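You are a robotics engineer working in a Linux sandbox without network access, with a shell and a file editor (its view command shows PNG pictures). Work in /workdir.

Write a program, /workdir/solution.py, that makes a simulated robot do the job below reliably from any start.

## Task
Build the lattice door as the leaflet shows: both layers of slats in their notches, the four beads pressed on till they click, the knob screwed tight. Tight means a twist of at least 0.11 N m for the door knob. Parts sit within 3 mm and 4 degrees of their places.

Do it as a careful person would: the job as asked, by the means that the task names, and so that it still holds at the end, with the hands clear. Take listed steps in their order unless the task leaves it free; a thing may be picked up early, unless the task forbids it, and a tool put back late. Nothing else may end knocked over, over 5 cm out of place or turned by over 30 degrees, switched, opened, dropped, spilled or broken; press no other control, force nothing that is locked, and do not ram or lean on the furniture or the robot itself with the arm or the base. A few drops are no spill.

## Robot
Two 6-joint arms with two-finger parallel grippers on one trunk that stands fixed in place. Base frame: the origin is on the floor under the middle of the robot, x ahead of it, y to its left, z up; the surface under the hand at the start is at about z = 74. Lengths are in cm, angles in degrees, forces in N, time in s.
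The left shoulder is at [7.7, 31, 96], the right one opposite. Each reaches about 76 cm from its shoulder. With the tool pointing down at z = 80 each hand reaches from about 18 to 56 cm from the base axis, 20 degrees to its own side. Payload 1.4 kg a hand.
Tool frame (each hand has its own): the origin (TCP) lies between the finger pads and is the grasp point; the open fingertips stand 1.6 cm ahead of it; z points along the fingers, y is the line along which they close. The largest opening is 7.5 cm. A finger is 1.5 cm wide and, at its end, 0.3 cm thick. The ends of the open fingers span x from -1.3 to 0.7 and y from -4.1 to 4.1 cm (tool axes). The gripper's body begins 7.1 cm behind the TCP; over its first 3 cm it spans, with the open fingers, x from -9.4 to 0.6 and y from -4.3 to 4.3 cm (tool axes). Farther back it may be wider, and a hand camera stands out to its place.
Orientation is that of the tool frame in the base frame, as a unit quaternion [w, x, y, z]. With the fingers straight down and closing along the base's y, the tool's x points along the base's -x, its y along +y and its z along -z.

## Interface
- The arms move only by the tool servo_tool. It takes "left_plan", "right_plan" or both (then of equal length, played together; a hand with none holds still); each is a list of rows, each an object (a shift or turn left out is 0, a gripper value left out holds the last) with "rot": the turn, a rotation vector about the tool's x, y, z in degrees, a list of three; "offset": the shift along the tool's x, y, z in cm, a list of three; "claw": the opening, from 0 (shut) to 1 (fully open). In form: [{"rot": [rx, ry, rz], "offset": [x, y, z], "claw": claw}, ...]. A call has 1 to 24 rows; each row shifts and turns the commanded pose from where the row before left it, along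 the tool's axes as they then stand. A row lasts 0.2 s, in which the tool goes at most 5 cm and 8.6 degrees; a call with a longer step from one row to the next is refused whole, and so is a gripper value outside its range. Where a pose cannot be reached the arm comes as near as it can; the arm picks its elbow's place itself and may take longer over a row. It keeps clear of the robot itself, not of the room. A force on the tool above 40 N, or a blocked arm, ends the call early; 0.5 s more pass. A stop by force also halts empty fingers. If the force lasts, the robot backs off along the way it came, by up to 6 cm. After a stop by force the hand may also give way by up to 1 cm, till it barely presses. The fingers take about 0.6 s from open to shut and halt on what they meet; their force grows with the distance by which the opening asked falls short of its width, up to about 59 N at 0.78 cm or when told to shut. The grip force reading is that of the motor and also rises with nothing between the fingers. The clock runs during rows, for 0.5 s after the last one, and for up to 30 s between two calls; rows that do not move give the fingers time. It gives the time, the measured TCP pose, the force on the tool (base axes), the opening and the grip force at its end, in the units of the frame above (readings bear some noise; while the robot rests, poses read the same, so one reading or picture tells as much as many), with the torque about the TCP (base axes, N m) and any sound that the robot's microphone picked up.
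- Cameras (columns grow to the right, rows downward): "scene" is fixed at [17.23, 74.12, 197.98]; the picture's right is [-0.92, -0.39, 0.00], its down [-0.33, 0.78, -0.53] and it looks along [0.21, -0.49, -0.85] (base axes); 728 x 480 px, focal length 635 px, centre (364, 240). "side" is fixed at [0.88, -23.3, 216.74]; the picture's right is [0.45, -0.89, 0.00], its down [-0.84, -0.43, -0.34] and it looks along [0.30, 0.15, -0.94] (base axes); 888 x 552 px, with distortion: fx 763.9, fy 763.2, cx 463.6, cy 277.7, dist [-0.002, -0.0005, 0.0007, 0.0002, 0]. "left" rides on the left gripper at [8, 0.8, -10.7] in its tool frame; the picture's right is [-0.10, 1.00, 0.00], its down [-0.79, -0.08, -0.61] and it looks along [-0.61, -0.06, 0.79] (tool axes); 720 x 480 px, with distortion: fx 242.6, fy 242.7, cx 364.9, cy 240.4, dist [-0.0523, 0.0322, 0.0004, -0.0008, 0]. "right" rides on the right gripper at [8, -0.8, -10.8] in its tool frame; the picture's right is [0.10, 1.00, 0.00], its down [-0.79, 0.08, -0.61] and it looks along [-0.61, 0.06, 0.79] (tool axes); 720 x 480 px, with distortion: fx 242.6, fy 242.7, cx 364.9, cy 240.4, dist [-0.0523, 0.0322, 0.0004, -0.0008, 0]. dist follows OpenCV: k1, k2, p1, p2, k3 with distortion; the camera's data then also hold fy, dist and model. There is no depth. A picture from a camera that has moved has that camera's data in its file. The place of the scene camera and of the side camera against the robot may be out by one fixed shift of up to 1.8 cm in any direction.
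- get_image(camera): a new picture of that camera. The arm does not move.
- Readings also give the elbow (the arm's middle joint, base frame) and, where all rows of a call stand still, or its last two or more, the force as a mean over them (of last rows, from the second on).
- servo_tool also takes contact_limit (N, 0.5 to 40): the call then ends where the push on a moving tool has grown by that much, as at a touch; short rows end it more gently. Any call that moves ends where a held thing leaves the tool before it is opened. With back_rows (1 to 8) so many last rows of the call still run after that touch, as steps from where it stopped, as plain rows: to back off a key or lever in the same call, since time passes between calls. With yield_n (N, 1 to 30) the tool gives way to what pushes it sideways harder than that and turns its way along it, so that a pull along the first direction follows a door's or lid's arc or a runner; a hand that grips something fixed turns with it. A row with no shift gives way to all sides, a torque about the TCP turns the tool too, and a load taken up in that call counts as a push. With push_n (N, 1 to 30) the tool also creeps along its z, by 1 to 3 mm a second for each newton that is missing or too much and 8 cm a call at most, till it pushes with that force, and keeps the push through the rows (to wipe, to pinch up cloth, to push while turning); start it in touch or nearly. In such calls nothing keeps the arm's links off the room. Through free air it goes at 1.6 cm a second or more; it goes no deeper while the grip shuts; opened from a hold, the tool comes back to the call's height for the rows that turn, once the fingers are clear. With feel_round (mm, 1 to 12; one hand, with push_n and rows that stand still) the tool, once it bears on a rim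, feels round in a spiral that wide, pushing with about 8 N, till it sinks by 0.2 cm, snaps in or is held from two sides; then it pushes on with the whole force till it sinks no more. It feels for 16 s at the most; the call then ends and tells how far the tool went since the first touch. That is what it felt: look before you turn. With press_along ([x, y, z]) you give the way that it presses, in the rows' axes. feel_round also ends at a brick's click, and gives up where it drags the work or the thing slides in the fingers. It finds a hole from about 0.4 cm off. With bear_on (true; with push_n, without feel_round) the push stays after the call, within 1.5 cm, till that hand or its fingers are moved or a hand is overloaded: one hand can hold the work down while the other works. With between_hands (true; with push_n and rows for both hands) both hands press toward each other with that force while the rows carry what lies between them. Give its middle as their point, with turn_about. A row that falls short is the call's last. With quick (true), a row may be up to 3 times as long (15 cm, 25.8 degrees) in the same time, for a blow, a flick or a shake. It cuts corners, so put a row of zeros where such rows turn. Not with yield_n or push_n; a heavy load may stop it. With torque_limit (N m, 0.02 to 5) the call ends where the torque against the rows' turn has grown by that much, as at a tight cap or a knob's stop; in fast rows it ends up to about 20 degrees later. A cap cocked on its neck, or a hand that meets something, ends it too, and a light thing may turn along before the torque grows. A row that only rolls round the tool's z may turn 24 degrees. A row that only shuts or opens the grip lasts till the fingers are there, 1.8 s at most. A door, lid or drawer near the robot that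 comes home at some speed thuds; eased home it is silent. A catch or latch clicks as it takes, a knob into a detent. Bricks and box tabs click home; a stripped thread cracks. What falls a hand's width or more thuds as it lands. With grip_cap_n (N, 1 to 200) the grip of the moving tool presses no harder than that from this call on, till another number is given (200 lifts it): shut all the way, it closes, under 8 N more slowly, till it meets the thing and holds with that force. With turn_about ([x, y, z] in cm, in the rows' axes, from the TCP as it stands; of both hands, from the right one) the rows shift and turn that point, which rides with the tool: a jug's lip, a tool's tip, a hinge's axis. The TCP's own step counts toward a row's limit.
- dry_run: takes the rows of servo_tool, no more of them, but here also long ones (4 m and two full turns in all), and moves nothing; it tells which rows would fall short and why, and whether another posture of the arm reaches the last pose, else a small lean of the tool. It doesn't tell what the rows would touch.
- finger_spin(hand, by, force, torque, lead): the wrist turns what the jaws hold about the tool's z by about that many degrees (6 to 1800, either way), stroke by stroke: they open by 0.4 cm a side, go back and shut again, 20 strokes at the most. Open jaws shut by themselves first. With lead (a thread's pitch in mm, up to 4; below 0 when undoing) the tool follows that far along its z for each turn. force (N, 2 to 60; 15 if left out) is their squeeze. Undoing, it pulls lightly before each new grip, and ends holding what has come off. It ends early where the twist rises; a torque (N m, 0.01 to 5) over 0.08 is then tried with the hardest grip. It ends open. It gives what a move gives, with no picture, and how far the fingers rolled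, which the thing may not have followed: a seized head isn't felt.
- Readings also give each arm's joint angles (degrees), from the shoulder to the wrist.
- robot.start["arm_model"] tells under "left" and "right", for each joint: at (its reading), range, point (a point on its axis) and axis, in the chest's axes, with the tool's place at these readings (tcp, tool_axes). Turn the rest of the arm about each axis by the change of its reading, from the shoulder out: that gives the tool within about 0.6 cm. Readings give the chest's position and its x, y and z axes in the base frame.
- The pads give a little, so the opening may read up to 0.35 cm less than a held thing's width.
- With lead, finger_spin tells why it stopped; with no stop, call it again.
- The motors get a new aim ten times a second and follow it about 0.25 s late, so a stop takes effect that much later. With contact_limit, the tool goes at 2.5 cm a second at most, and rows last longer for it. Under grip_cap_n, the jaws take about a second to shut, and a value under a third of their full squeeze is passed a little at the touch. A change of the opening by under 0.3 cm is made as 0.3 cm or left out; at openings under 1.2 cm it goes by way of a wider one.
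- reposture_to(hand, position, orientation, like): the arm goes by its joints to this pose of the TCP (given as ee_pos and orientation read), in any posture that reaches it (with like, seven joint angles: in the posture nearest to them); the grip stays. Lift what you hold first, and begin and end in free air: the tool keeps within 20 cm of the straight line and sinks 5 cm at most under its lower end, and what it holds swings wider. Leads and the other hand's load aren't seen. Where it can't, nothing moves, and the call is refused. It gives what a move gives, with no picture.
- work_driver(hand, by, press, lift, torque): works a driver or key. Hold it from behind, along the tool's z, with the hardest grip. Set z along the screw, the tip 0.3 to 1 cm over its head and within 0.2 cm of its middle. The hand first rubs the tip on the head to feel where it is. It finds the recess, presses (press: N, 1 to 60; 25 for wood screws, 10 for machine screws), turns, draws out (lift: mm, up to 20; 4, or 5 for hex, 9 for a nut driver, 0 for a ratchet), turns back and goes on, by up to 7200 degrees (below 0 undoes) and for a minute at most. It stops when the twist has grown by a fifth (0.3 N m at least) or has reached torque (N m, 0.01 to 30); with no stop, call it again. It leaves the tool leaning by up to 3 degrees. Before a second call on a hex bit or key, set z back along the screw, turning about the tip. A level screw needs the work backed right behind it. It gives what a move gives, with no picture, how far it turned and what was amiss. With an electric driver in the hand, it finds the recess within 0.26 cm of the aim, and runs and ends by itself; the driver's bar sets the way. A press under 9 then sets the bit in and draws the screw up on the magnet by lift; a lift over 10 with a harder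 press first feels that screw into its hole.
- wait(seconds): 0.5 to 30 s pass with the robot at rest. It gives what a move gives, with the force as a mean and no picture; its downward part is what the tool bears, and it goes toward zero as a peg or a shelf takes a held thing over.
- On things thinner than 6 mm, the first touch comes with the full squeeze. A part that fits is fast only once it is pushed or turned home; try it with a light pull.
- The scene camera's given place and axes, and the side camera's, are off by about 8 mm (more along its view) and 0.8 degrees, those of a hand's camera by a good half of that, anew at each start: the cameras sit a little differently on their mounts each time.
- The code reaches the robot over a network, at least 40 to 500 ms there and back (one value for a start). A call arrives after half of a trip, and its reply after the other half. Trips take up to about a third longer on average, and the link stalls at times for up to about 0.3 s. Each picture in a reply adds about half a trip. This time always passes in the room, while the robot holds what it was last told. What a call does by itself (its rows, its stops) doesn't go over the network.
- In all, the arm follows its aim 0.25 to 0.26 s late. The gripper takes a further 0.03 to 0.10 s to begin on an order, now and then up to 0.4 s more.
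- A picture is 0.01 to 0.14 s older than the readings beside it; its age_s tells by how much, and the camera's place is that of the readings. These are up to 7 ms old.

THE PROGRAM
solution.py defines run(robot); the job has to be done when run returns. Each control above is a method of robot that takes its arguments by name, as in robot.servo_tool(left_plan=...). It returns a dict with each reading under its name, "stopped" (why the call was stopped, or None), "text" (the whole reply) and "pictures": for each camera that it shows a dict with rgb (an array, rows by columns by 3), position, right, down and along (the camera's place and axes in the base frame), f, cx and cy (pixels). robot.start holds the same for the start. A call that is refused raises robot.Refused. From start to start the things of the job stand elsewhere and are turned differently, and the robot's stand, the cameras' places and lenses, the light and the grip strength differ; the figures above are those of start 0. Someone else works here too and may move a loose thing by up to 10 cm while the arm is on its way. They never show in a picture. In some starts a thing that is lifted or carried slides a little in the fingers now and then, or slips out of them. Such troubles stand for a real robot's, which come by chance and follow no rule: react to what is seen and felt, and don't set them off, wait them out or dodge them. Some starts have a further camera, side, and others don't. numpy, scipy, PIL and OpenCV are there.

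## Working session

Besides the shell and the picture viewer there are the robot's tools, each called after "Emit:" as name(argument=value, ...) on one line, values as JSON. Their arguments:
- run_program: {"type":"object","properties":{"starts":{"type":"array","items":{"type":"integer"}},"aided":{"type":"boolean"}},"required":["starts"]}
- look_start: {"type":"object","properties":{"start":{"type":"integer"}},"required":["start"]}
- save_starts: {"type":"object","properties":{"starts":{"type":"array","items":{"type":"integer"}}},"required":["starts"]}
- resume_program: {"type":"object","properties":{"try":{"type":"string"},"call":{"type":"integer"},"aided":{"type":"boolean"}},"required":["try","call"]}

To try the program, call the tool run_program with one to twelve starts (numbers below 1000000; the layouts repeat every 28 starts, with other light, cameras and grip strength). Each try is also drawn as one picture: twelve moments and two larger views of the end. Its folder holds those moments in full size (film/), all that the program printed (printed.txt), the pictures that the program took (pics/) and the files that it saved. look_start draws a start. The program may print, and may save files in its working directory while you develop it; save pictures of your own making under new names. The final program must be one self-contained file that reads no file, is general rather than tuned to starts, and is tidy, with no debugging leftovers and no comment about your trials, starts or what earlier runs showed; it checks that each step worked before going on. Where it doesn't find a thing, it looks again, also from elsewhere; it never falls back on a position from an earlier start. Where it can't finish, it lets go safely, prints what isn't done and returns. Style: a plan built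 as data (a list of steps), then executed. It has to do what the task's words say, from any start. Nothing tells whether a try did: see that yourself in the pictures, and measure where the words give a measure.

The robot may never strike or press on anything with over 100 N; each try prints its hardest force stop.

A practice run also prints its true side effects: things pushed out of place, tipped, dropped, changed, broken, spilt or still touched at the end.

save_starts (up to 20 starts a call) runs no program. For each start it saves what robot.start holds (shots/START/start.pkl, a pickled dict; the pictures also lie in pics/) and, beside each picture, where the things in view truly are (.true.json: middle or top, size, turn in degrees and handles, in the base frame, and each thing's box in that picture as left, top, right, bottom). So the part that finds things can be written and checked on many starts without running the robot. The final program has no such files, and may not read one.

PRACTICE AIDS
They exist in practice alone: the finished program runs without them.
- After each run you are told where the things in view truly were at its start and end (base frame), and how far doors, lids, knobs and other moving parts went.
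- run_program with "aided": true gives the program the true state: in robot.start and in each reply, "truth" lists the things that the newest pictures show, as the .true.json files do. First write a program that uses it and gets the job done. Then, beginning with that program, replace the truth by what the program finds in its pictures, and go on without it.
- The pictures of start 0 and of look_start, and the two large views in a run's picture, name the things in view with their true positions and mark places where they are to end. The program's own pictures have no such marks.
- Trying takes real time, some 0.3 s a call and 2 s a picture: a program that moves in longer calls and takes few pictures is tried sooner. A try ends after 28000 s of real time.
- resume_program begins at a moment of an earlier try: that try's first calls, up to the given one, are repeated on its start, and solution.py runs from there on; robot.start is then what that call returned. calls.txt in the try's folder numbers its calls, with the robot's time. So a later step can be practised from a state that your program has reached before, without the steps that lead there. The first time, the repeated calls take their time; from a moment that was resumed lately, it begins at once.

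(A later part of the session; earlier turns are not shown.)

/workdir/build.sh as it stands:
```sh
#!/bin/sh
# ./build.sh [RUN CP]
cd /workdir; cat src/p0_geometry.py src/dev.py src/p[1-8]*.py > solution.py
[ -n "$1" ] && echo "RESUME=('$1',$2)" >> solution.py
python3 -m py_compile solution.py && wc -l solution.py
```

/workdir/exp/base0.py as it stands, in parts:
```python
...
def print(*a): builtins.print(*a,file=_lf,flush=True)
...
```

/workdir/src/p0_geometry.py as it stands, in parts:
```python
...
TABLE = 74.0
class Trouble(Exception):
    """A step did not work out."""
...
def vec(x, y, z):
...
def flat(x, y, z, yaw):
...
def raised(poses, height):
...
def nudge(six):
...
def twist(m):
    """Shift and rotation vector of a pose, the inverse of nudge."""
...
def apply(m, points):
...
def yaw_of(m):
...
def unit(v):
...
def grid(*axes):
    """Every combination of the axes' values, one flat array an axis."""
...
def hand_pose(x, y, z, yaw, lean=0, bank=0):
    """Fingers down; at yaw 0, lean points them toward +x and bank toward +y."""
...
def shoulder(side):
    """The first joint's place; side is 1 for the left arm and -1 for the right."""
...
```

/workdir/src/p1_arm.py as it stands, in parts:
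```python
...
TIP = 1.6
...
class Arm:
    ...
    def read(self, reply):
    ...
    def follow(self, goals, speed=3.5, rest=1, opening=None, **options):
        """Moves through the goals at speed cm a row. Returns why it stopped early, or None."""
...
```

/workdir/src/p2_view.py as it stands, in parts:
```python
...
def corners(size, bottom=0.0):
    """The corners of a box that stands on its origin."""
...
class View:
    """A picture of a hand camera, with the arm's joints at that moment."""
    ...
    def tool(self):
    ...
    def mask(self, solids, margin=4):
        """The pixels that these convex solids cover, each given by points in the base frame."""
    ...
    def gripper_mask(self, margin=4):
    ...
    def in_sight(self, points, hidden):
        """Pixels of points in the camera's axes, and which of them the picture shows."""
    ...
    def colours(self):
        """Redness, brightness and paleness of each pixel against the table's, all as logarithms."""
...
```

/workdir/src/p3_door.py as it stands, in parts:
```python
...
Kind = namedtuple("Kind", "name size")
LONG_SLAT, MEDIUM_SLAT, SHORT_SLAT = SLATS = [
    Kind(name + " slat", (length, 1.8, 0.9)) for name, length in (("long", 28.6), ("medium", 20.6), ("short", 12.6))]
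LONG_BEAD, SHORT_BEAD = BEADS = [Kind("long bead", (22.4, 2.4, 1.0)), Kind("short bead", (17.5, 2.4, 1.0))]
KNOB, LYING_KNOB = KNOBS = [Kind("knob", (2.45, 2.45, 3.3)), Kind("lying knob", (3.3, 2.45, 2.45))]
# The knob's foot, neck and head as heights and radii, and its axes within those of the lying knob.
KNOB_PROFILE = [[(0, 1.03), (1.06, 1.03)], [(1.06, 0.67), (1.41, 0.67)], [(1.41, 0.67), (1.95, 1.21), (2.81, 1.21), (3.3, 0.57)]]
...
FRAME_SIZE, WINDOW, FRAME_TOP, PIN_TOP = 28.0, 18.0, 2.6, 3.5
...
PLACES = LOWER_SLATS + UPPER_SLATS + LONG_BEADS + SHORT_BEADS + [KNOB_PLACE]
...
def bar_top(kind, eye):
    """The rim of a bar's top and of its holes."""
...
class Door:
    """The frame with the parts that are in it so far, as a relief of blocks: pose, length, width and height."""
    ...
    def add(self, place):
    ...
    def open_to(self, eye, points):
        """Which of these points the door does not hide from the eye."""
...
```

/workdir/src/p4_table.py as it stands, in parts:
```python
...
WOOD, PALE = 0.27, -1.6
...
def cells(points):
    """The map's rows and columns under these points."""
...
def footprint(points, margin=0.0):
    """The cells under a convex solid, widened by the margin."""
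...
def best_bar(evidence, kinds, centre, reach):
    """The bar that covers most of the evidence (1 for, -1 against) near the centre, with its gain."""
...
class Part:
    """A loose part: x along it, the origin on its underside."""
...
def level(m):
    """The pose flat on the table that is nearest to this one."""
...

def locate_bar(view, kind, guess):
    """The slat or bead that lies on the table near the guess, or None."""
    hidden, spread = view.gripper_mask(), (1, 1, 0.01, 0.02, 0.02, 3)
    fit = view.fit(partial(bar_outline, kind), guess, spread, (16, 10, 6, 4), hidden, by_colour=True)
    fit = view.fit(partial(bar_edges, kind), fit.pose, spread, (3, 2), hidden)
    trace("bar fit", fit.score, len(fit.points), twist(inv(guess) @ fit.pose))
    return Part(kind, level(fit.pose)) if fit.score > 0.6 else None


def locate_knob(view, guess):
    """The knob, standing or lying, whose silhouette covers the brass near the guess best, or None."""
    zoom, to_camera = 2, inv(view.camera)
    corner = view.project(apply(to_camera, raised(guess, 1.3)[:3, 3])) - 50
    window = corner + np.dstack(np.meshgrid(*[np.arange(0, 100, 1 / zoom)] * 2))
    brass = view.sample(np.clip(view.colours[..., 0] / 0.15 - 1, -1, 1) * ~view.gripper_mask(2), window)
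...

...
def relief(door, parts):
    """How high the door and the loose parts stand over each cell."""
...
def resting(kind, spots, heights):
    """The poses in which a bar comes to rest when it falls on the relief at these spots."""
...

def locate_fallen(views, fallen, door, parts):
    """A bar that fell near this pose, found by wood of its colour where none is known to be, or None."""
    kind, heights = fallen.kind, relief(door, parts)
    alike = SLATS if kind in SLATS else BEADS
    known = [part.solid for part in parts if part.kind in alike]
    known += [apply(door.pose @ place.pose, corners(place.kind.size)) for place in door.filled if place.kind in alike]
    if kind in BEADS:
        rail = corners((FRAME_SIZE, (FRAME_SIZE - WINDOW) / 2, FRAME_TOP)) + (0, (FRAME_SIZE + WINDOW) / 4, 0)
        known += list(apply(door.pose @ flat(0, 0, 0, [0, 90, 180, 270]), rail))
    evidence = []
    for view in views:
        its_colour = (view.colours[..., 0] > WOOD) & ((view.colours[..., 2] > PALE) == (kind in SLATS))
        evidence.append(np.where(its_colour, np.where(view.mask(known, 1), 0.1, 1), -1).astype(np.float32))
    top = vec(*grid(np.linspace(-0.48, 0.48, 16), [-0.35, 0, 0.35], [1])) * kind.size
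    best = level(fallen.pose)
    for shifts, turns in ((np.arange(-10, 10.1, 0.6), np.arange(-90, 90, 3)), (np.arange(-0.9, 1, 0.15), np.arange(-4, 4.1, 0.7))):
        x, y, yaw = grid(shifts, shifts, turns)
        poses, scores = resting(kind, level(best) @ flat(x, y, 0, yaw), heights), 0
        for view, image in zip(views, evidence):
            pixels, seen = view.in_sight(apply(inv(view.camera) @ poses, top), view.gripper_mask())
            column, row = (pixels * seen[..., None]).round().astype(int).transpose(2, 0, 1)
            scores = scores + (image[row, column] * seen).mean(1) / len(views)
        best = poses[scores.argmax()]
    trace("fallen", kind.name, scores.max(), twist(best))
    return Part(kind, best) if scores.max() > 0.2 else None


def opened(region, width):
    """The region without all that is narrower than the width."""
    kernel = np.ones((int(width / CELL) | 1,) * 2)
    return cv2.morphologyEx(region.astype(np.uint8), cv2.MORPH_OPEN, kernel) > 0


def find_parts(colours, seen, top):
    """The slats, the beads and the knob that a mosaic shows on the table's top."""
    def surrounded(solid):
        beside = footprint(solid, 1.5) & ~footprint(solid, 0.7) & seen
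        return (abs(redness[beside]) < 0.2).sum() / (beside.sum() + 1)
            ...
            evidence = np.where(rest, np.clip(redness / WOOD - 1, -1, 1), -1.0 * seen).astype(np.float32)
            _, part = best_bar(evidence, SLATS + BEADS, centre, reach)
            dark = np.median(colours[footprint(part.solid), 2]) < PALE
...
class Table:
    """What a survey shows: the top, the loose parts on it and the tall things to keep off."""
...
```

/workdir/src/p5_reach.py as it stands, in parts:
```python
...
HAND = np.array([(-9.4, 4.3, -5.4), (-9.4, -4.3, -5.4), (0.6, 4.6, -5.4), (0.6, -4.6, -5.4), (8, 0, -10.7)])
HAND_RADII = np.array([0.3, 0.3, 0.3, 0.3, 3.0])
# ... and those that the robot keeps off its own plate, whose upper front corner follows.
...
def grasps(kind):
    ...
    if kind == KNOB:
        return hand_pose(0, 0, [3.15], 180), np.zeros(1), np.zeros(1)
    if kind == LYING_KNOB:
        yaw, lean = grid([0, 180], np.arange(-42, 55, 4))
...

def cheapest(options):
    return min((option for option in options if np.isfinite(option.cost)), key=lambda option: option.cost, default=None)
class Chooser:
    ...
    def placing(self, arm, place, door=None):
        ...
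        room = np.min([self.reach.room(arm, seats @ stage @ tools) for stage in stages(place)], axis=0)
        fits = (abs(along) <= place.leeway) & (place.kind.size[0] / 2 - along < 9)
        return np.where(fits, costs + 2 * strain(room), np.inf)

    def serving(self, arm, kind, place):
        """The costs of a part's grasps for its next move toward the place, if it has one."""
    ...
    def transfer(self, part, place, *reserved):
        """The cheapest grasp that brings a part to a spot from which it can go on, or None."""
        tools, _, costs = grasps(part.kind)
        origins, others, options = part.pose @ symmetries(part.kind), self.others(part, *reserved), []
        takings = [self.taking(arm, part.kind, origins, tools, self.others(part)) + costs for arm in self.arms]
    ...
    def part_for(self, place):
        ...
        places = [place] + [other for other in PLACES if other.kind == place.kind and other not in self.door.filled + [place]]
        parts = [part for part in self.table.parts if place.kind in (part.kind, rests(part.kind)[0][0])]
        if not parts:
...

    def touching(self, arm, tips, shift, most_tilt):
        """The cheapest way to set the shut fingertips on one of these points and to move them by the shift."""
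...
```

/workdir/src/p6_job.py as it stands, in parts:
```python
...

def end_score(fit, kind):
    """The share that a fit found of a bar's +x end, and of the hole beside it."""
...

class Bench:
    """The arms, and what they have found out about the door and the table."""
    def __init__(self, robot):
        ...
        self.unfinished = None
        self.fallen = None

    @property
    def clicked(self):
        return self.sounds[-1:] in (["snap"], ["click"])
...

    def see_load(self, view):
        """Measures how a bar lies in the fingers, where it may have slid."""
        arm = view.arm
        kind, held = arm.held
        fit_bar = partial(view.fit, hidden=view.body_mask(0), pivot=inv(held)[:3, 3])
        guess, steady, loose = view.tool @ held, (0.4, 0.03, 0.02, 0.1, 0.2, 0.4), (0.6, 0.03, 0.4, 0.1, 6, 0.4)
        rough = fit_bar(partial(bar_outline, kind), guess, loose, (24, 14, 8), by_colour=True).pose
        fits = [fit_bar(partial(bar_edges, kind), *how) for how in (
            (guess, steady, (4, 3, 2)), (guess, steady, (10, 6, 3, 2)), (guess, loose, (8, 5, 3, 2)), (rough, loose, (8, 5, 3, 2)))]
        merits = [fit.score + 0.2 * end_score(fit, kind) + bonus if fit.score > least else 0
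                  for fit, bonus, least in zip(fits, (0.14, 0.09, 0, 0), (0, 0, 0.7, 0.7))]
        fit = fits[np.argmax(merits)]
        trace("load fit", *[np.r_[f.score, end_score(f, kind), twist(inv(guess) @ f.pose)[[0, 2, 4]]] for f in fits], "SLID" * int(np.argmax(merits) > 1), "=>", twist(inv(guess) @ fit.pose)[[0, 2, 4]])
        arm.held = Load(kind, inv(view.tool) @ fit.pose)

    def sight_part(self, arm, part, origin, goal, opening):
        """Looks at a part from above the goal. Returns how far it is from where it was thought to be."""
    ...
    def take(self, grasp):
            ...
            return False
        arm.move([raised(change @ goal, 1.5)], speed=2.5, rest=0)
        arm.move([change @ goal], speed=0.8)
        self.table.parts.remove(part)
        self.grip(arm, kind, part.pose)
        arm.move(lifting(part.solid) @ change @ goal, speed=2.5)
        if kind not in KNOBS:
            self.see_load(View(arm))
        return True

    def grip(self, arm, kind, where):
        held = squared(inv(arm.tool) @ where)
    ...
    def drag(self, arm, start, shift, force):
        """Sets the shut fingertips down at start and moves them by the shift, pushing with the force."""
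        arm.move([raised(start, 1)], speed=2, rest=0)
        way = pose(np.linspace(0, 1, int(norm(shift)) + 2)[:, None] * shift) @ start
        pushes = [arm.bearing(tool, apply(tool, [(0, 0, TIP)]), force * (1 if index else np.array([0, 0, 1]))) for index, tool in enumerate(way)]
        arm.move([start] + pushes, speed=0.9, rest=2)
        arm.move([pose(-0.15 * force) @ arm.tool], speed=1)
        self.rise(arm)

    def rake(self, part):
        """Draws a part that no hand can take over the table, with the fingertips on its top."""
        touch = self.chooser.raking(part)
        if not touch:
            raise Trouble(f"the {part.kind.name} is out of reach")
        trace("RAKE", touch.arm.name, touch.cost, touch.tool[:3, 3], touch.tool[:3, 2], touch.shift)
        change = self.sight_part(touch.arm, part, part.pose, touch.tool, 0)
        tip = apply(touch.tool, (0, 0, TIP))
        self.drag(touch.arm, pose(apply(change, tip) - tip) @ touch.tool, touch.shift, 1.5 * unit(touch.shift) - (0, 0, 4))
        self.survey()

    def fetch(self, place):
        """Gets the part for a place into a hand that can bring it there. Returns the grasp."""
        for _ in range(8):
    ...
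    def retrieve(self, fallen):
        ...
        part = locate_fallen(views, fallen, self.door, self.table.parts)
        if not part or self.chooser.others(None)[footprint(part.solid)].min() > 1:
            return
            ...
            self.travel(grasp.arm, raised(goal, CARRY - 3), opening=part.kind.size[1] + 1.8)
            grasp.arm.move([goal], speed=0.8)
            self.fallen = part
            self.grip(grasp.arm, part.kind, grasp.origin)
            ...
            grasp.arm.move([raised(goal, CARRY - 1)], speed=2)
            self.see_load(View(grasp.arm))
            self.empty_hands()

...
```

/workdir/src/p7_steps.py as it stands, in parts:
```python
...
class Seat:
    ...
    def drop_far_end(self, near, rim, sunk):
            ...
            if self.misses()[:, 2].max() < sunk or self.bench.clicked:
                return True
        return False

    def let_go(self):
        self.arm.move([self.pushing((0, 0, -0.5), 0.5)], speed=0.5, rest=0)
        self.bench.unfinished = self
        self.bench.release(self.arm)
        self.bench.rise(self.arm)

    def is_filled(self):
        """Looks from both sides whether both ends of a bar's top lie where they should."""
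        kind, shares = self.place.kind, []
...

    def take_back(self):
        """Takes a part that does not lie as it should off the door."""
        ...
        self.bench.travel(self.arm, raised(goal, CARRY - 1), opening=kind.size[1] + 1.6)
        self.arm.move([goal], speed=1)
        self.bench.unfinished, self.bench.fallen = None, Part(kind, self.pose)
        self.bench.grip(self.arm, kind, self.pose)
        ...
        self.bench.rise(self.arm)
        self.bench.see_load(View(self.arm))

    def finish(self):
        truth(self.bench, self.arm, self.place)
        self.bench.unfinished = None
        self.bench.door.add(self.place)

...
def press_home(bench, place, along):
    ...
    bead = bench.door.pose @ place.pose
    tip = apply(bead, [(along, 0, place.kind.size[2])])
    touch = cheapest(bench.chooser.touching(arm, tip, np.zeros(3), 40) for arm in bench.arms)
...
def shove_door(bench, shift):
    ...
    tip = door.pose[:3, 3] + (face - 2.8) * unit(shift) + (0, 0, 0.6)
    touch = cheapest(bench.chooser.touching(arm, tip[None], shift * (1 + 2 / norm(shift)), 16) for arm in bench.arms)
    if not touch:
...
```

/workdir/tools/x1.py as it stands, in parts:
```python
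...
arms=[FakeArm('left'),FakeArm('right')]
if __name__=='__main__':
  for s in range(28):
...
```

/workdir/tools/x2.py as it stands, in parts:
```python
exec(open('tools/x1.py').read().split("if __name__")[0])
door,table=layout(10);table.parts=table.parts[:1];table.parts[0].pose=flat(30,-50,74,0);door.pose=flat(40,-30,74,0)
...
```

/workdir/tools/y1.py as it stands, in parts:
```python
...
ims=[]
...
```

View /workdir/v/a.png

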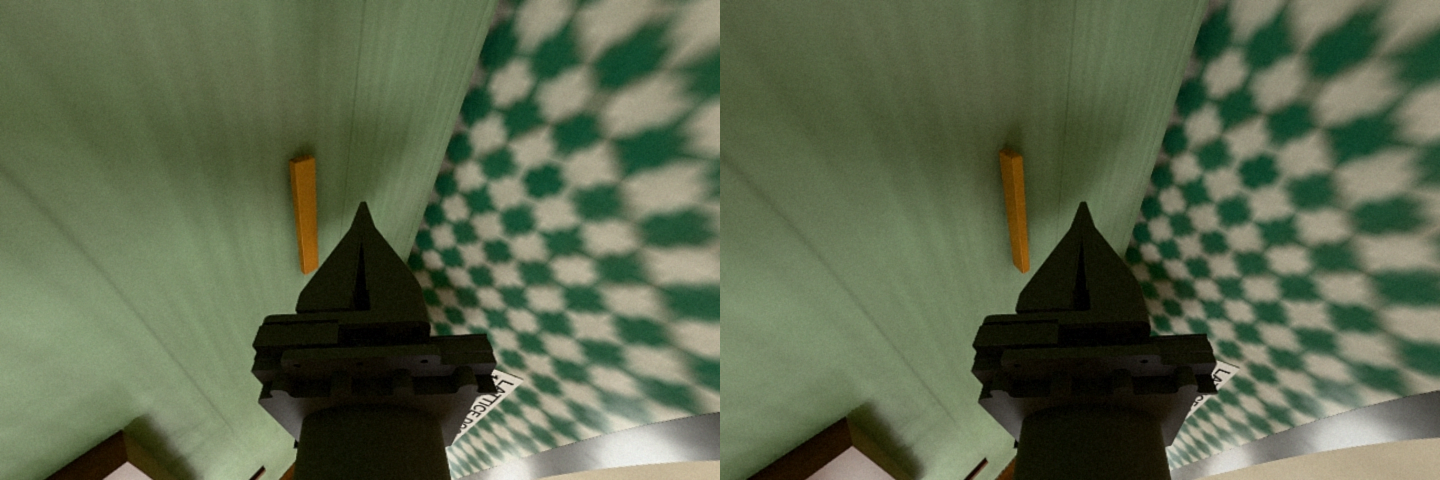

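```bash
cd /workdir; rm -rf src_old3; cp -r src src_old3; cat > tools/ed.py <<'E'
import glob
def sub(old,new):
    fs=[f for f in glob.glob('/workdir/src/*.py') if old in open(f).read()]
    assert len(fs)==1 and open(fs[0]).read().count(old)==1,(old,fs)
    s=open(fs[0]).read();open(fs[0],'w').write(s.replace(old,new))
def between(start,end,new):
    fs=[f for f in glob.glob('/workdir/src/*.py') if start in open(f).read()];assert len(fs)==1,(start,fs)
    s=open(fs[0]).read();assert s.count(start)==1,start;i=s.index(start);j=s.index(end,i+1) if end else len(s);open(fs[0],'w').write(s[:i]+new+s[j:])
E
cat > /tmp/e1.py <<'E'
exec(open('/workdir/tools/ed.py').read())
# parts on edge
sub('''# The knob's foot, neck''','''BARS = SLATS + BEADS
# The knob's foot, neck''')
between('def locate_bar(','def locate_knob(','''def locate_bar(view, kind, guess):
    """The slat or bead that lies on the table near the guess, flat or on edge, or None."""
    hidden, spread = view.gripper_mask(), (1, 1, 0.01, 0.02, 0.02, 3)
    height, width, length = sorted(kind.size)
    for shape in (Kind(kind.name, (length, width, height)), Kind(kind.name, (length, height, width))):
        fit = view.fit(partial(bar_outline, shape), guess, spread, (16, 10, 6, 4), hidden, by_colour=True)
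        fit = view.fit(partial(bar_edges, shape), fit.pose, spread, (3, 2), hidden)
        trace("bar fit", fit.score, len(fit.points), twist(inv(guess) @ fit.pose))
        if fit.score > 0.6:
            return Part(shape, level(fit.pose))
    return None


''')
sub('best_bar(evidence, SLATS + BEADS, centre','best_bar(evidence, BARS, centre')
sub('HAND_RADII = np.array([0.3, 0.3, 0.3, 0.3, 3.0])','HAND_RADII = np.array([0.05, 0.05, 0.05, 0.05, 3.0])')
sub('''        return hand_pose(0, 0, [3.15], 180), np.zeros(1), np.zeros(1)
''','''        lean = np.arange(0, 46, 15)
        return hand_pose(0, 0, 2.4, 180, lean) @ pose((0, 0, -0.75)), np.zeros(len(lean)), lean / 15
''')
sub('''        fits = (abs(along) <= place.leeway) & (place.kind.size[0] / 2 - along < 9)
''','''        fits = (abs(along) <= place.leeway) & (place.kind.size[0] / 2 - along < 9)
        if place.kind == KNOB:
            fits &= tools[:, 2, 2] < -0.99
''')
sub('''        tools, _, costs = grasps(part.kind)
        origins, others, options = part.pose''','''        if part.kind not in BARS + KNOBS:
            return None
        tools, _, costs = grasps(part.kind)
        origins, others, options = part.pose''')
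sub('if place.kind in (part.kind, rests(part.kind)[0][0])]','if part.kind.name.endswith(place.kind.name)]')
sub('''def cheapest(options):''','''def strokes(kind):
    """Ways to push a part, in its axes: the point that the fingertips meet, the way out from it, and the part's move.
    A bar swings round its other end or slides along; the knob rolls, and a bar on edge falls over."""
    length, width, height = kind.size
    if kind not in BARS:
        turns = symmetries(KNOB if kind in KNOBS else kind)
        return [(vec(0, 0, height - 0.8) + out * width / 2, out, (*-4 * out, 0, 0, 0), np.zeros(3)) for out in turns[:, :3, 1]]
    swings = [(vec(end * (length / 2 - 1.5), side * width / 2, 0.1), vec(0, side, 0), (0, 0, 0, 0, 0, -end * side * angle), vec(-0.4 * end * length, 0, 0))
              for end, side, angle in zip(*grid([1, -1], [1, -1], [20, 40, 60]))]
    return swings + [(vec(end * length / 2, 0, 0.1), vec(end, 0, 0), (-end * way, 0, 0, 0, 0, 0), np.zeros(3))
                     for end, way in zip(*grid([1, -1], [5, 10]))]


def cheapest(options):''')
between('    def touching(',None,'''    def touching(self, arm, tip, shift, most_tilt):
        """The cheapest way to set the shut fingertips on this point and to move them by the shift."""
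        tilt, roll = grid(np.arange(-min(most_tilt, 24), most_tilt + 1, 4), np.arange(-105, 106, 15))
        tools = hand_pose(*tip, azimuth_of(arm.side, tip), tilt) @ pose((0, 0, -TIP), vec(0, 0, roll))
        room = np.min([self.reach.room(arm, pose(way) @ raised(tools, up)) for way in (0 * shift, shift) for up in (0, CARRY)], axis=0)
        costs = strain(room) + abs(tilt - 8) / 12 + abs(roll) / 90 + 2 * np.maximum(-tools[:, :3, 0] @ shift / (norm(shift) + 1), 0)
        return Touch(costs.min(), arm, tools[costs.argmin()], shift)

    def awkwardness(self, kind, where, others):
        """How hard it is to take a part that lies there."""
        taking = min(self.taking(arm, kind, where @ symmetries(kind), grasps(kind)[0], others).min() for arm in self.arms)
        return min(taking, 12) + min(norm(apply(where, spine(kind)) - shoulder(arm.side), axis=1).min() for arm in self.arms) / 2

    def raking(self, part):
        """The best stroke that pushes a part to where a hand can take it, or None."""
        others, options = self.others(part), []
        free = np.min([others, self.table.to_edge - 2, self.table.to_tall - 2], axis=0)
        for point, out, move, pivot in strokes(part.kind):
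            way = part.pose @ pose(pivot) @ nudge(np.outer([0.4, 0.7, 1], move)) @ pose(-pivot)
            crowding = np.maximum(2.5 - free[cells(apply(way, spine(part.kind)))], 0).max(-1).mean()
            cost = self.awkwardness(part.kind, way[-1], others) + 5 * crowding
            for behind in (2.4, 1.5, 0.7):
                start, end = apply(part.pose, point + behind * out), apply(way[-1], point + 0.8 * out)
                for arm in self.arms if others[cells(start)] > 0.9 else []:
                    touch = self.touching(arm, start, end - start, 56)
                    options.append(touch._replace(cost=cost + touch.cost + 4 / behind))
        return cheapest(options)


''')
sub('tip = apply(bead, [(along, 0, place.kind.size[2])])','tip = apply(bead, (along, 0, place.kind.size[2]))')
sub('touching(arm, tip[None], shift','touching(arm, tip, shift')
between('    def rake(','    def fetch(','''    def rake(self, part):
        """Pushes a part that no hand can take as it lies."""
        touch, origin = self.chooser.raking(part), part.pose
        if not touch:
            raise Trouble(f"the {part.kind.name} is out of reach")
        trace("RAKE", touch.arm.name, part.kind, touch.cost, touch.tool[:3, 3], touch.tool[:3, 2], touch.shift)
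        tip = apply(touch.tool, (0, 0, TIP))
        down = 1.2 * (tip[2] < TABLE + 0.5)
        change = self.sight_part(touch.arm, part, origin, touch.tool, 0)
        self.drag(touch.arm, pose(apply(change, tip) - tip) @ touch.tool, touch.shift, down * (unit(touch.shift) - (0, 0, 1)))
        self.survey()

''')
sub('''        arm.move([raised(start, 1)], speed=2, rest=0)
        way =''','''        arm.move([raised(start, 1.5)], speed=2, rest=0)
        way =''')
sub('arm.move([start] + pushes, speed=0.9, rest=2)','arm.follow([start] + pushes, speed=0.9, rest=2)')
sub('arm.move([pose(-0.15 * force) @ arm.tool], speed=1)','arm.move([pose(-0.5 * unit(shift)) @ arm.tool], speed=1)')
# load
between('    def see_load(','    def sight_part(','''    def see_load(self, view):
        """Measures how a bar lies in the fingers, and makes sure that it has not slid in them."""
        kind, held = view.arm.held
        fit_bar = partial(view.fit, hidden=view.gripper_mask(1), pivot=inv(held)[:3, 3])
        guess, edges, loosely = view.tool @ held, partial(bar_edges, kind), (0.6, 0.03, 0.4, 0.1, 6, 0.4)
        rough = fit_bar(partial(bar_outline, kind), guess, loosely, (24, 14, 8), by_colour=True).pose
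        steady = fit_bar(edges, guess, (0.3, 0.03, 0.02, 0.1, 0.2, 0.4), (5, 3, 2))
        slid = max(bar_score(fit_bar(edges, start, loosely, (8, 5, 3, 2)), kind) for start in (guess, rough))
        trace("load fit", steady.score, twist(inv(guess) @ steady.pose)[[0, 2, 4]], "gain", float(slid - bar_score(steady, kind)))
        if slid - bar_score(steady, kind) > 0.2 + 0.15 * self.slides:
            self.slides += 1
            raise Trouble(f"the {kind.name} has slid in the fingers")
        view.arm.held = Load(kind, inv(view.tool) @ steady.pose)

''')
between('def end_score(','class Bench','''def bar_score(fit, kind):
    """How well a bar fits, with extra weight on its +x end and the hole beside it."""
    marks = (fit.points[:, 0] > 0) & (abs(fit.points[:, 1]) < kind.size[1] / 2 - 0.01)
    return fit.score + 0.2 * fit.matched[marks].sum() / max(marks.sum(), 10)


''')
sub('''        self.fallen = None

    @property''','''        self.fallen = None
        self.slides = 0

    @property''')
sub('''        self.bench.unfinished = None
        self.bench.door.add''','''        self.bench.unfinished, self.bench.slides = None, 0
        self.bench.door.add''')
sub('''        arm.move([raised(change @ goal, 1.5)], speed=2.5, rest=0)
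        arm.move([change @ goal], speed=0.8)
''','''        self.lower(arm, change @ goal)
''')
sub('''        if kind not in KNOBS:
            self.see_load(View(arm))
        return True

''','''        return True

    def lower(self, arm, goal):
        """Brings the open fingers down to the goal, making up for the joints' lag."""
        arm.move([raised(goal, 1.5)], speed=2.5, rest=0)
        arm.move([goal], speed=0.8)
        short = arm.tool[2, 3] - goal[2, 3]
        if short > 0.25:
            arm.move([raised(goal, -min(short, 0.8))], speed=0.4)

''')
sub('''            grasp.arm.move([goal], speed=0.8)
''','''            self.lower(grasp.arm, goal)
''')
sub('''            self.see_load(View(grasp.arm))
''','')
sub('''        self.bench.see_load(View(self.arm))
''','')
sub('''        self.arm.move([goal], speed=1)
        self.bench.unfinished, self.bench.fallen''','''        self.bench.lower(self.arm, goal)
        self.bench.unfinished, self.bench.fallen''')
sub('self.chooser.others(None)[footprint(part.solid)].min() > 1:','self.chooser.others(None)[footprint(part.solid)].min() > 0:')
# seating check
between('    def is_filled(','    def take_back(','''    def visible_top(self, eye):
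        points, directions = bar_top(self.place.kind, eye)
        in_door = self.place.pose @ self.grasp.turn
        seen = self.bench.door.open_to(apply(in_door, eye), apply(in_door, points))
        return points[seen], directions[seen]

    def is_filled(self):
        """Looks from both sides whether both ends of a bar's top lie where they should."""
        kind, points, matched, aside = self.place.kind, [], [], []
        self.door = self.bench.door.pose
        for side in (1, -1):
            outlook = self.bench.chooser.outlook(self.arm, apply(self.pose, spine(kind)), side * self.pose[:3, 1])
            view = self.bench.look_from(self.arm, outlook)
            self.door = self.bench.see_door(view)
            fit = view.fit(self.visible_top, self.pose, (0.08, 0.06, 0.03, 0.3, 0.1, 0.2), (3, 2), view.gripper_mask())
            points.extend(fit.points[:, 0])
            matched.extend(fit.matched)
            aside.extend(abs(self.ends(inv(self.pose) @ fit.pose)[:, 1]))
        ends = [np.compress(np.multiply(points, end) > kind.size[0] / 6, matched) for end in (1, -1)]
        trace("CHECK", [(len(end), round(float(end.mean()), 2)) for end in ends if len(end)], np.array(aside))
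        return max(aside) < 0.28 and all(end.sum() > 0.62 * max(len(end), 15) for end in ends)

''')
E
python3 /tmp/e1.py && ./build.sh && cat > tools/y2.py <<'E'
exec(open('tools/x1.py').read().split("if __name__")[0])
for s in (0,3,6,8,10,13,21,22,24,25,26,27):
    door,table=layout(s);ch=Chooser(arms,Reach(door,table))
    for p in list(table.parts):
        if min(ch.taking(a,p.kind,p.pose@symmetries(p.kind),grasps(p.kind)[0],ch.others(p)).min() for a in arms)<np.inf:continue
        keepers=[q for q in table.parts if q is p or (BARS+KNOBS).index(q.kind)>BARS.index(p.kind)]
        t2=Table.__new__(Table);t2.__dict__.update(table.__dict__);t2.parts=keepers;c2=Chooser(arms,Reach(door,t2));t0=time.time()
        if c2.transfer(p,None): print(s,p.kind.name,'takeable');continue
        t=c2.raking(p)
        if not t: print(s,'NONE');continue
        tip=apply(t.tool,(0,0,TIP))
        print(s,p.kind.name,t.arm.name,'%.1f'%t.cost,'tip',apply(inv(p.pose),tip),'shift',inv(p.pose)[:3,:3]@t.shift,'tilt %.0f'%np.degrees(np.arccos(-t.tool[2,2])),'room %.1f'%c2.reach.room(t.arm,t.tool),'%.1fs'%(time.time()-t0))
E
python3 tools/y2.py
```

```text
1876 solution.py
0 short slat left 48.1 tip [-4.8  1.6  0.1] shift [ 3.45 -9.27  0.  ] tilt 52 room 0.4 0.7s
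3 short slat left 29.0 tip [-4.8  3.3  0.1] shift [  3.45 -10.97   0.  ] tilt 28 room 3.7 0.7s
6 medium slat left 44.0 tip [ 8.8 -3.3  0.1] shift [-7.05 17.21  0.  ] tilt 44 room 0.9 0.8s
8 short slat left 39.1 tip [-4.8 -3.3  0.1] shift [0.01 5.07 0.  ] tilt 40 room 3.1 0.7s
10 short slat right 37.3 tip [-4.8  3.3  0.1] shift [  3.45 -10.97   0.  ] tilt 44 room 1.3 0.7s
13 short bead right 29.8 tip [7.25 3.6  0.1 ] shift [ -5.39 -14.94   0.  ] tilt 36 room 3.8 0.7s
21 short bead takeable
22 short slat left 37.3 tip [ 4.8 -3.3  0.1] shift [-1.21  8.32  0.  ] tilt 36 room 2.9 0.7s
24 short slat right 33.1 tip [-4.8 -3.3  0.1] shift [ 3.45 10.97  0.  ] tilt 36 room 3.0 0.7s
24 short bead left 30.0 tip [-7.25  3.6   0.1 ] shift [  5.39 -14.94   0.  ] tilt 36 room 3.8 0.7s
25 short slat left 34.7 tip [4.8 3.3 0.1] shift [ -3.45 -10.97   0.  ] tilt 32 room 2.1 0.7s
25 short slat right 35.9 tip [4.8 3.3 0.1] shift [ -3.45 -10.97   0.  ] tilt 40 room 2.0 0.7s
26 short slat left 36.0 tip [4.8 3.3 0.1] shift [-1.21 -8.32  0.  ] tilt 32 room 2.9 0.7s
26 short slat right 39.4 tip [ 4.8 -3.3  0.1] shift [-3.45 10.97  0.  ] tilt 44 room 1.8 0.7s
27 long bead right 27.3 tip [-9.7 -3.6  0.1] shift [ 7.6  18.76  0.  ] tilt 36 room 3.3 0.7s
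```

```bash
cd /workdir; grep -E "^TESTDROP|^fallen|^RETRIEVE" -B0 runs/029*/log.txt | cut -c10-200 | sed 's/  */ /g'; grep -B3 "^fallen" runs/029*/log.txt | grep view | cut -c10-50 | tr '\n' ' '
```

```text
start0/log.txt:TESTDROP [51.16 6.9 83.02] [([50.9, 7.6, 77.6], -15.0, 4)]

start0/log.txt:fallen short slat 0.8854166 [ 51.15 7.72 76.6 0. 0. 166.2 ]
start0/log.txt:RETRIEVE left 0.94 [51.62 7.6 78.32]

start0/log.txt:TESTDROP [45.33 -3.42 83.15] [([50.0, 1.1, 75.2], -51.0, 0), ([37.7, -9.2, 75.2], 130.0, 0), ([45.5, -3.3, 77.0], 33.0, 0)]

start0/log.txt:fallen short slat 0.19062501 [ 42.32 -1.24 76.6 0. 0. -73.59]

start3/log.txt:fallen medium slat 0.678125 [ 25.84 -2.59 74. 0. 0. -79.04]
start3/log.txt:RETRIEVE right 0.83 [26.49 -5.94 75.72]

start3/log.txt:TESTDROP [41.92 14.74 82.48] [([41.5, 14.1, 77.1], 53.0, 0)]

start3/log.txt:fallen short slat 0.85 [ 41.19 13.69 76.6 -0. -0. -126.25]
start3/log.txt:RETRIEVE left 0.32 [41.54 14.17 78.32]

start3/log.txt:TESTDROP [36.75 -7.19 82.76] [([36.2, -6.9, 77.1], 146.0, 0), ([47.7, -3.5, 75.2], 49.0, 0)]

start3/log.txt:fallen short slat 0.665625 [ 36.18 -7.26 76.6 0. 0. 152.37]
start3/log.txt:RETRIEVE right 0.35 [36.7 -7.54 78.32]

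start3/log.txt:TESTDROP [ 40.9 -13.71 82.96] [([44.9, -14.4, 74.5], 0.0, 0)]

start3/log.txt:fallen long bead 0.87604165 [ 44.48 -14.36 74. -0. -0. -179.33]
start3/log.txt:RETRIEVE right 0.38 [ 40.17 -14.41 75.72]

start3/log.txt:fallen long bead 0.94375 [ 44.57 -14.42 74. -0. -0. -179.63]
start3/log.txt:RETRIEVE right 0.38 [ 40.26 -14.45 75.72]

start3/log.txt:fallen long bead 0.92291665 [ 44.37 -14.32 74. -0. -0. -179.43]
start3/log.txt:RETRIEVE right 0.91 [ 41.66 -14.35 75.72]

start3/log.txt:fallen long bead 0.94375 [ 44.45 -14.36 74. -0. -0. -179.43]
start3/log.txt:RETRIEVE right 0.38 [ 40.14 -14.4 75.72]

start3/log.txt:fallen long bead 0.93437505 [ 44.54 -14.42 74. -0. -0. -179.73]
start3/log.txt:RETRIEVE right 0.38 [ 40.23 -14.44 75.72]

start6/log.txt:TESTDROP [55.29 2.99 82.72] [([55.2, 3.0, 77.1], -38.0, 0)]

start6/log.txt:fallen short slat 1.0 [ 55.43 3.03 76.6 0. 0. 140.38]
start6/log.txt:RETRIEVE left 1.93 [55.59 2.9 78.32]

start8/log.txt:TESTDROP [49.56 4.58 83.07] [([49.1, 4.9, 77.1], 140.0, 0)]

start8/log.txt:fallen short slat 1.0 [ 48.7 5.01 76.31 6.66 -2.61 137.02]
start8/log.txt:RETRIEVE left 1.31 [49.1 4.64 77.99]

start8/log.txt:TESTDROP [42.19 -5.14 83.02] [([49.4, 2.7, 75.2], 135.0, 0), ([38.0, -8.5, 75.2], -45.0, 0), ([41.7, -5.7, 77.0], 45.0, 0)]

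start8/log.txt:fallen short slat 0.184375 [ 41.49 -6.35 76.6 -0. -0. -142.2 ]
start0/log.txt-view 72 left start0/log.txt-view 114 right start3/log.txt-view 28 right start3/log.txt-view 88 left start3/log.txt-view 148 right start3/log.txt-view 246 right start3/log.txt-view 248 right start3/log.txt-view 250 right start3/log.txt-view 252 right start3/log.txt-view 254 right start6/log.txt-view 58 left start8/log.txt-view 69 left start8/log.txt-view 113 right 
```

```bash
cd /workdir; python3 tools/y1.py 029_start0:113 029_start0:114 029_start8:112 029_start8:113
```

```text
(no output)
```

View /workdir/v/a.png

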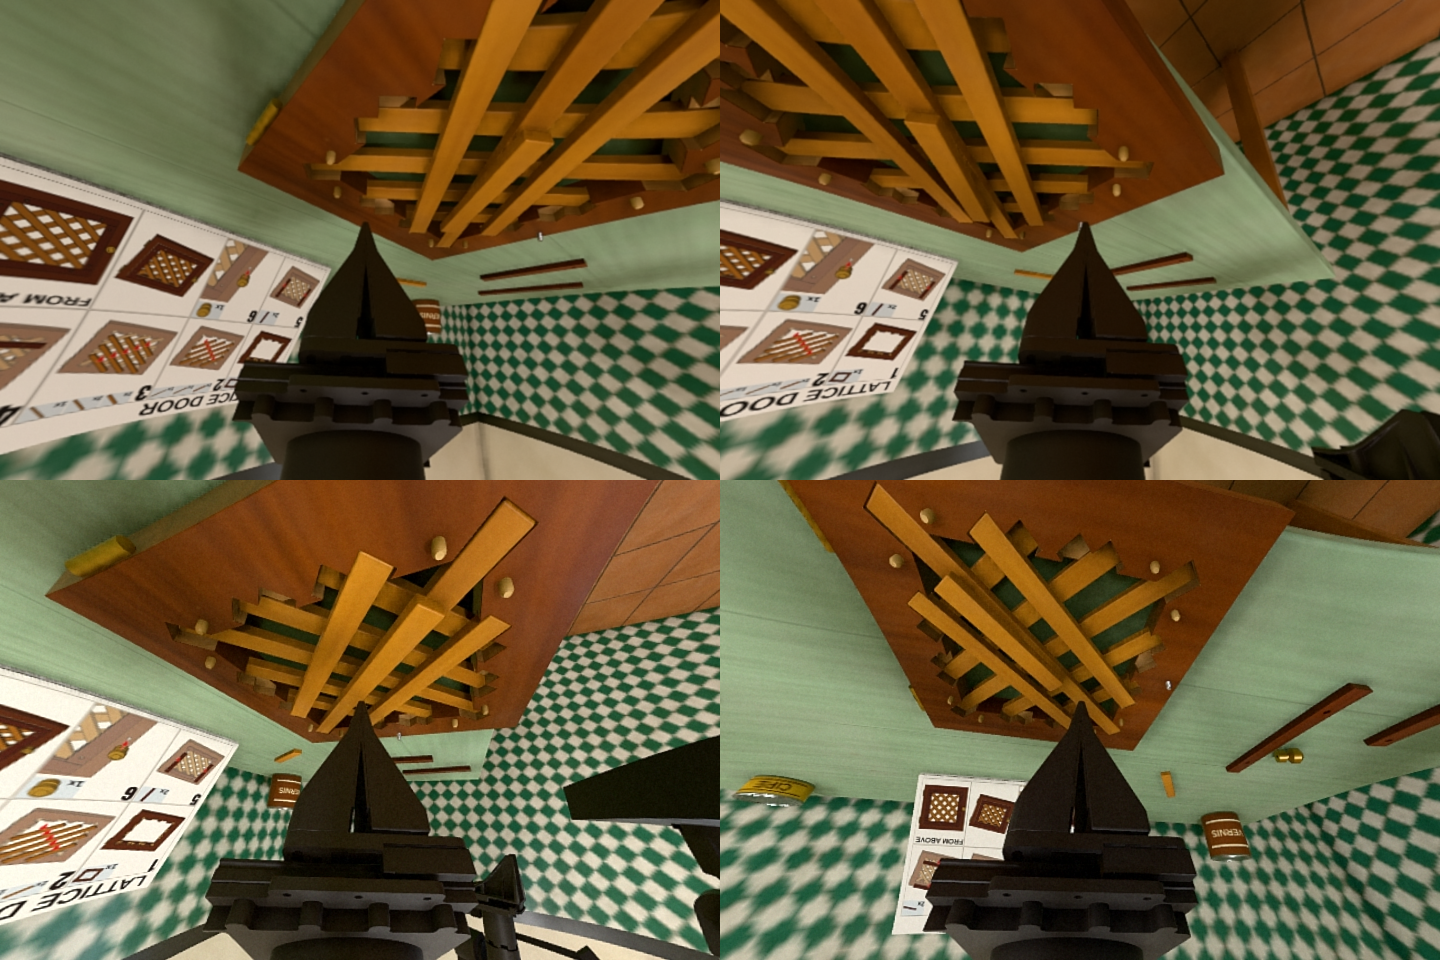

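```bash
cd /workdir; cat > /tmp/e2.py <<'E'
exec(open('/workdir/tools/ed.py').read())
sub('''        arm.move(lifting(part.solid) @ change @ goal, speed=2.5)
''','''        arm.move(lifting(part.solid) @ change @ goal, speed=2.5)
        if kind in BARS:
            self.see_load(View(arm))
''')
between('def locate_fallen(','def opened(','''def locate_fallen(views, fallen, door, parts):
    """A bar that fell near this pose, found by its edges and by wood of its colour where none is known to be, or None."""
    kind, heights = fallen.kind, relief(door, parts)
    alike = SLATS if kind in SLATS else BEADS
    known = [part.solid for part in parts if part.kind in alike]
    known += [apply(door.pose @ place.pose, corners(place.kind.size)) for place in door.filled if place.kind in alike]
    if kind in BEADS:
        rail = corners((FRAME_SIZE, (FRAME_SIZE - WINDOW) / 2, FRAME_TOP)) + (0, (FRAME_SIZE + WINDOW) / 4, 0)
        known += list(apply(door.pose @ flat(0, 0, 0, [0, 90, 180, 270]), rail))
    evidence = []
    for view in views:
        its_colour = (view.colours[..., 0] > WOOD) & ((view.colours[..., 2] > PALE) == (kind in SLATS))
        evidence.append((view, np.where(its_colour, np.where(view.mask(known, 2), 0.1, 1), -1), view.gripper_mask()))
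    top = vec(*grid(np.linspace(-0.48, 0.48, 24), [-0.4, 0, 0.4], [1])) * kind.size

    def cover(poses):
        shares = []
        for view, image, hidden in evidence:
            pixels, seen = view.in_sight(apply(inv(view.camera) @ poses, top), hidden)
            column, row = (pixels * seen[..., None]).round().astype(int).transpose(2, 0, 1)
            shares.append((image[row, column] * seen).mean(1))
        return np.mean(shares, axis=0)

    def refined(guess):
        for view, _, hidden in evidence:
            guess = view.fit(partial(bar_top, kind), guess, (0.4, 0.3, 0.03, 0.5, 0.3, 3), (8, 5, 3), hidden).pose
        scores = [view.fit(partial(bar_top, kind), guess, (0.1, 0.06, 0.06, 1, 0.3, 0.3), (3, 2), hidden).score for view, _, hidden in evidence]
        return min(scores) + cover(guess[None])[0], guess

    x, y, yaw = grid(*[np.arange(-11, 11.1, 0.6)] * 2, np.arange(-90, 90, 3))
    poses = resting(kind, level(fallen.pose) @ flat(x, y, 0, yaw), heights)
    score, best = max(map(refined, poses[np.argsort(-cover(poses))[:60]]), key=lambda pair: pair[0])
    trace("fallen", kind.name, float(score), float(cover(best[None])[0]), best[:3, 3], yaw_of(best))
    return Part(kind, best) if score > 0.75 else None


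''')
E
python3 /tmp/e2.py; cat > tools/y3.py <<'E'
exec(open('tools/off.py').read())
C=[('0',72,SHORT_SLAT,(51.16,6.9),165,(50.9,7.6,-15)),('0',114,SHORT_SLAT,(45.33,-3.42),40,(45.5,-3.3,33)),('3',28,MEDIUM_SLAT,(30,-4),100,None),('3',88,SHORT_SLAT,(41.9,14.7),50,(41.5,14.1,53)),('3',148,SHORT_SLAT,(36.7,-7.2),140,(36.2,-6.9,146)),('3',246,LONG_BEAD,(44,-13.7),0,(44.9,-14.4,0)),('6',58,SHORT_SLAT,(55.3,3),140,(55.2,3,-38)),('8',69,SHORT_SLAT,(49.5,4.6),140,(49.1,4.9,140)),('8',113,SHORT_SLAT,(42.2,-5.1),45,(41.7,-5.7,45))]
def ctx(run,n):
    cp=None
    for l in open(run+'/log.txt'):
        if l.startswith('CHECKPOINT'):cp=int(l.split()[1])
        if l.startswith(f'view {n} '):break
    d=pickle.load(open(f'{run}/cp_{cp}.pkl','rb'));door=Door();door.pose=d['door'];[door.add(p) for p in PLACES[:d['filled']]]
    return door,[Part(Kind(*k),p) for k,p in d['parts']]
for s,n,kind,xy,yaw,tr in C:
    run='runs/029_start'+s;door,parts=ctx(run,n);V=load(run,only=[n-1,n],own=True)[1];t0=time.time()
    parts=[p for p in parts if p.kind!=kind]
    locate_fallen(V,Part(kind,flat(*xy,80,yaw)),door,parts);print('   truth',tr,'%.1fs'%(time.time()-t0))
print('negatives')
for s,n,kind,xy in (('0',95,SHORT_SLAT,(45,0)),('6',104,SHORT_SLAT,(45,-8)),('6',104,SHORT_BEAD,(45,-8)),('3',144,MEDIUM_SLAT,(42,2))):
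    run='runs/029_start'+s;door,parts=ctx(run,n);door.add(PLACES[len(door.filled)]);V=load(run,only=[n-1,n],own=True)[1]
    locate_fallen(V,Part(kind,flat(*xy,80,45)),door,parts)
E
python3 tools/y3.py
```

```text
fallen short slat 1.05 0.75 [50.94  7.35 76.81] 163.62
   truth (50.9, 7.6, -15) 3.5s
fallen short slat 0.99 0.12 [45.38 -3.33 76.54] 32.91
   truth (45.5, -3.3, 33) 3.6s
fallen medium slat 1.73 0.74 [25.51 -1.77 73.92] 101.27
   truth None 3.4s
fallen short slat 1.76 0.79 [41.5  14.28 76.51] 53.58
   truth (41.5, 14.1, 53) 3.3s
fallen short slat 1.58 0.62 [36.07 -6.86 76.53] 146.37
   truth (36.2, -6.9, 146) 3.6s
fallen long bead 1.48 0.72 [ 44.79 -14.31  73.96] 0.68
   truth (44.9, -14.4, 0) 3.4s
fallen short slat 1.94 0.97 [55.44  3.   76.57] 141.73
   truth (55.2, 3, -38) 3.1s
fallen short slat 1.97 0.97 [49.24  4.82 76.6 ] 140.22
   truth (49.1, 4.9, 140) 3.4s
fallen short slat 1.11 0.13 [41.61 -5.55 76.49] 45.04
   truth (41.7, -5.7, 45) 3.5s
negatives
fallen short slat 0.53 0.06 [38.35  8.36 76.57] -48.17
fallen short slat 0.35 0.35 [28.31 -8.14 75.93] -10.09
fallen short bead 0.23 0.10 [32.53 -9.47 76.69] 104.74
fallen medium slat 0.30 0.00 [43.38 -6.26 76.61] 46.92
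```

```bash
cd /workdir; ./build.sh; grep -n "^DROPS" solution.py
```

```text
1887 solution.py
181:DROPS=[]
```

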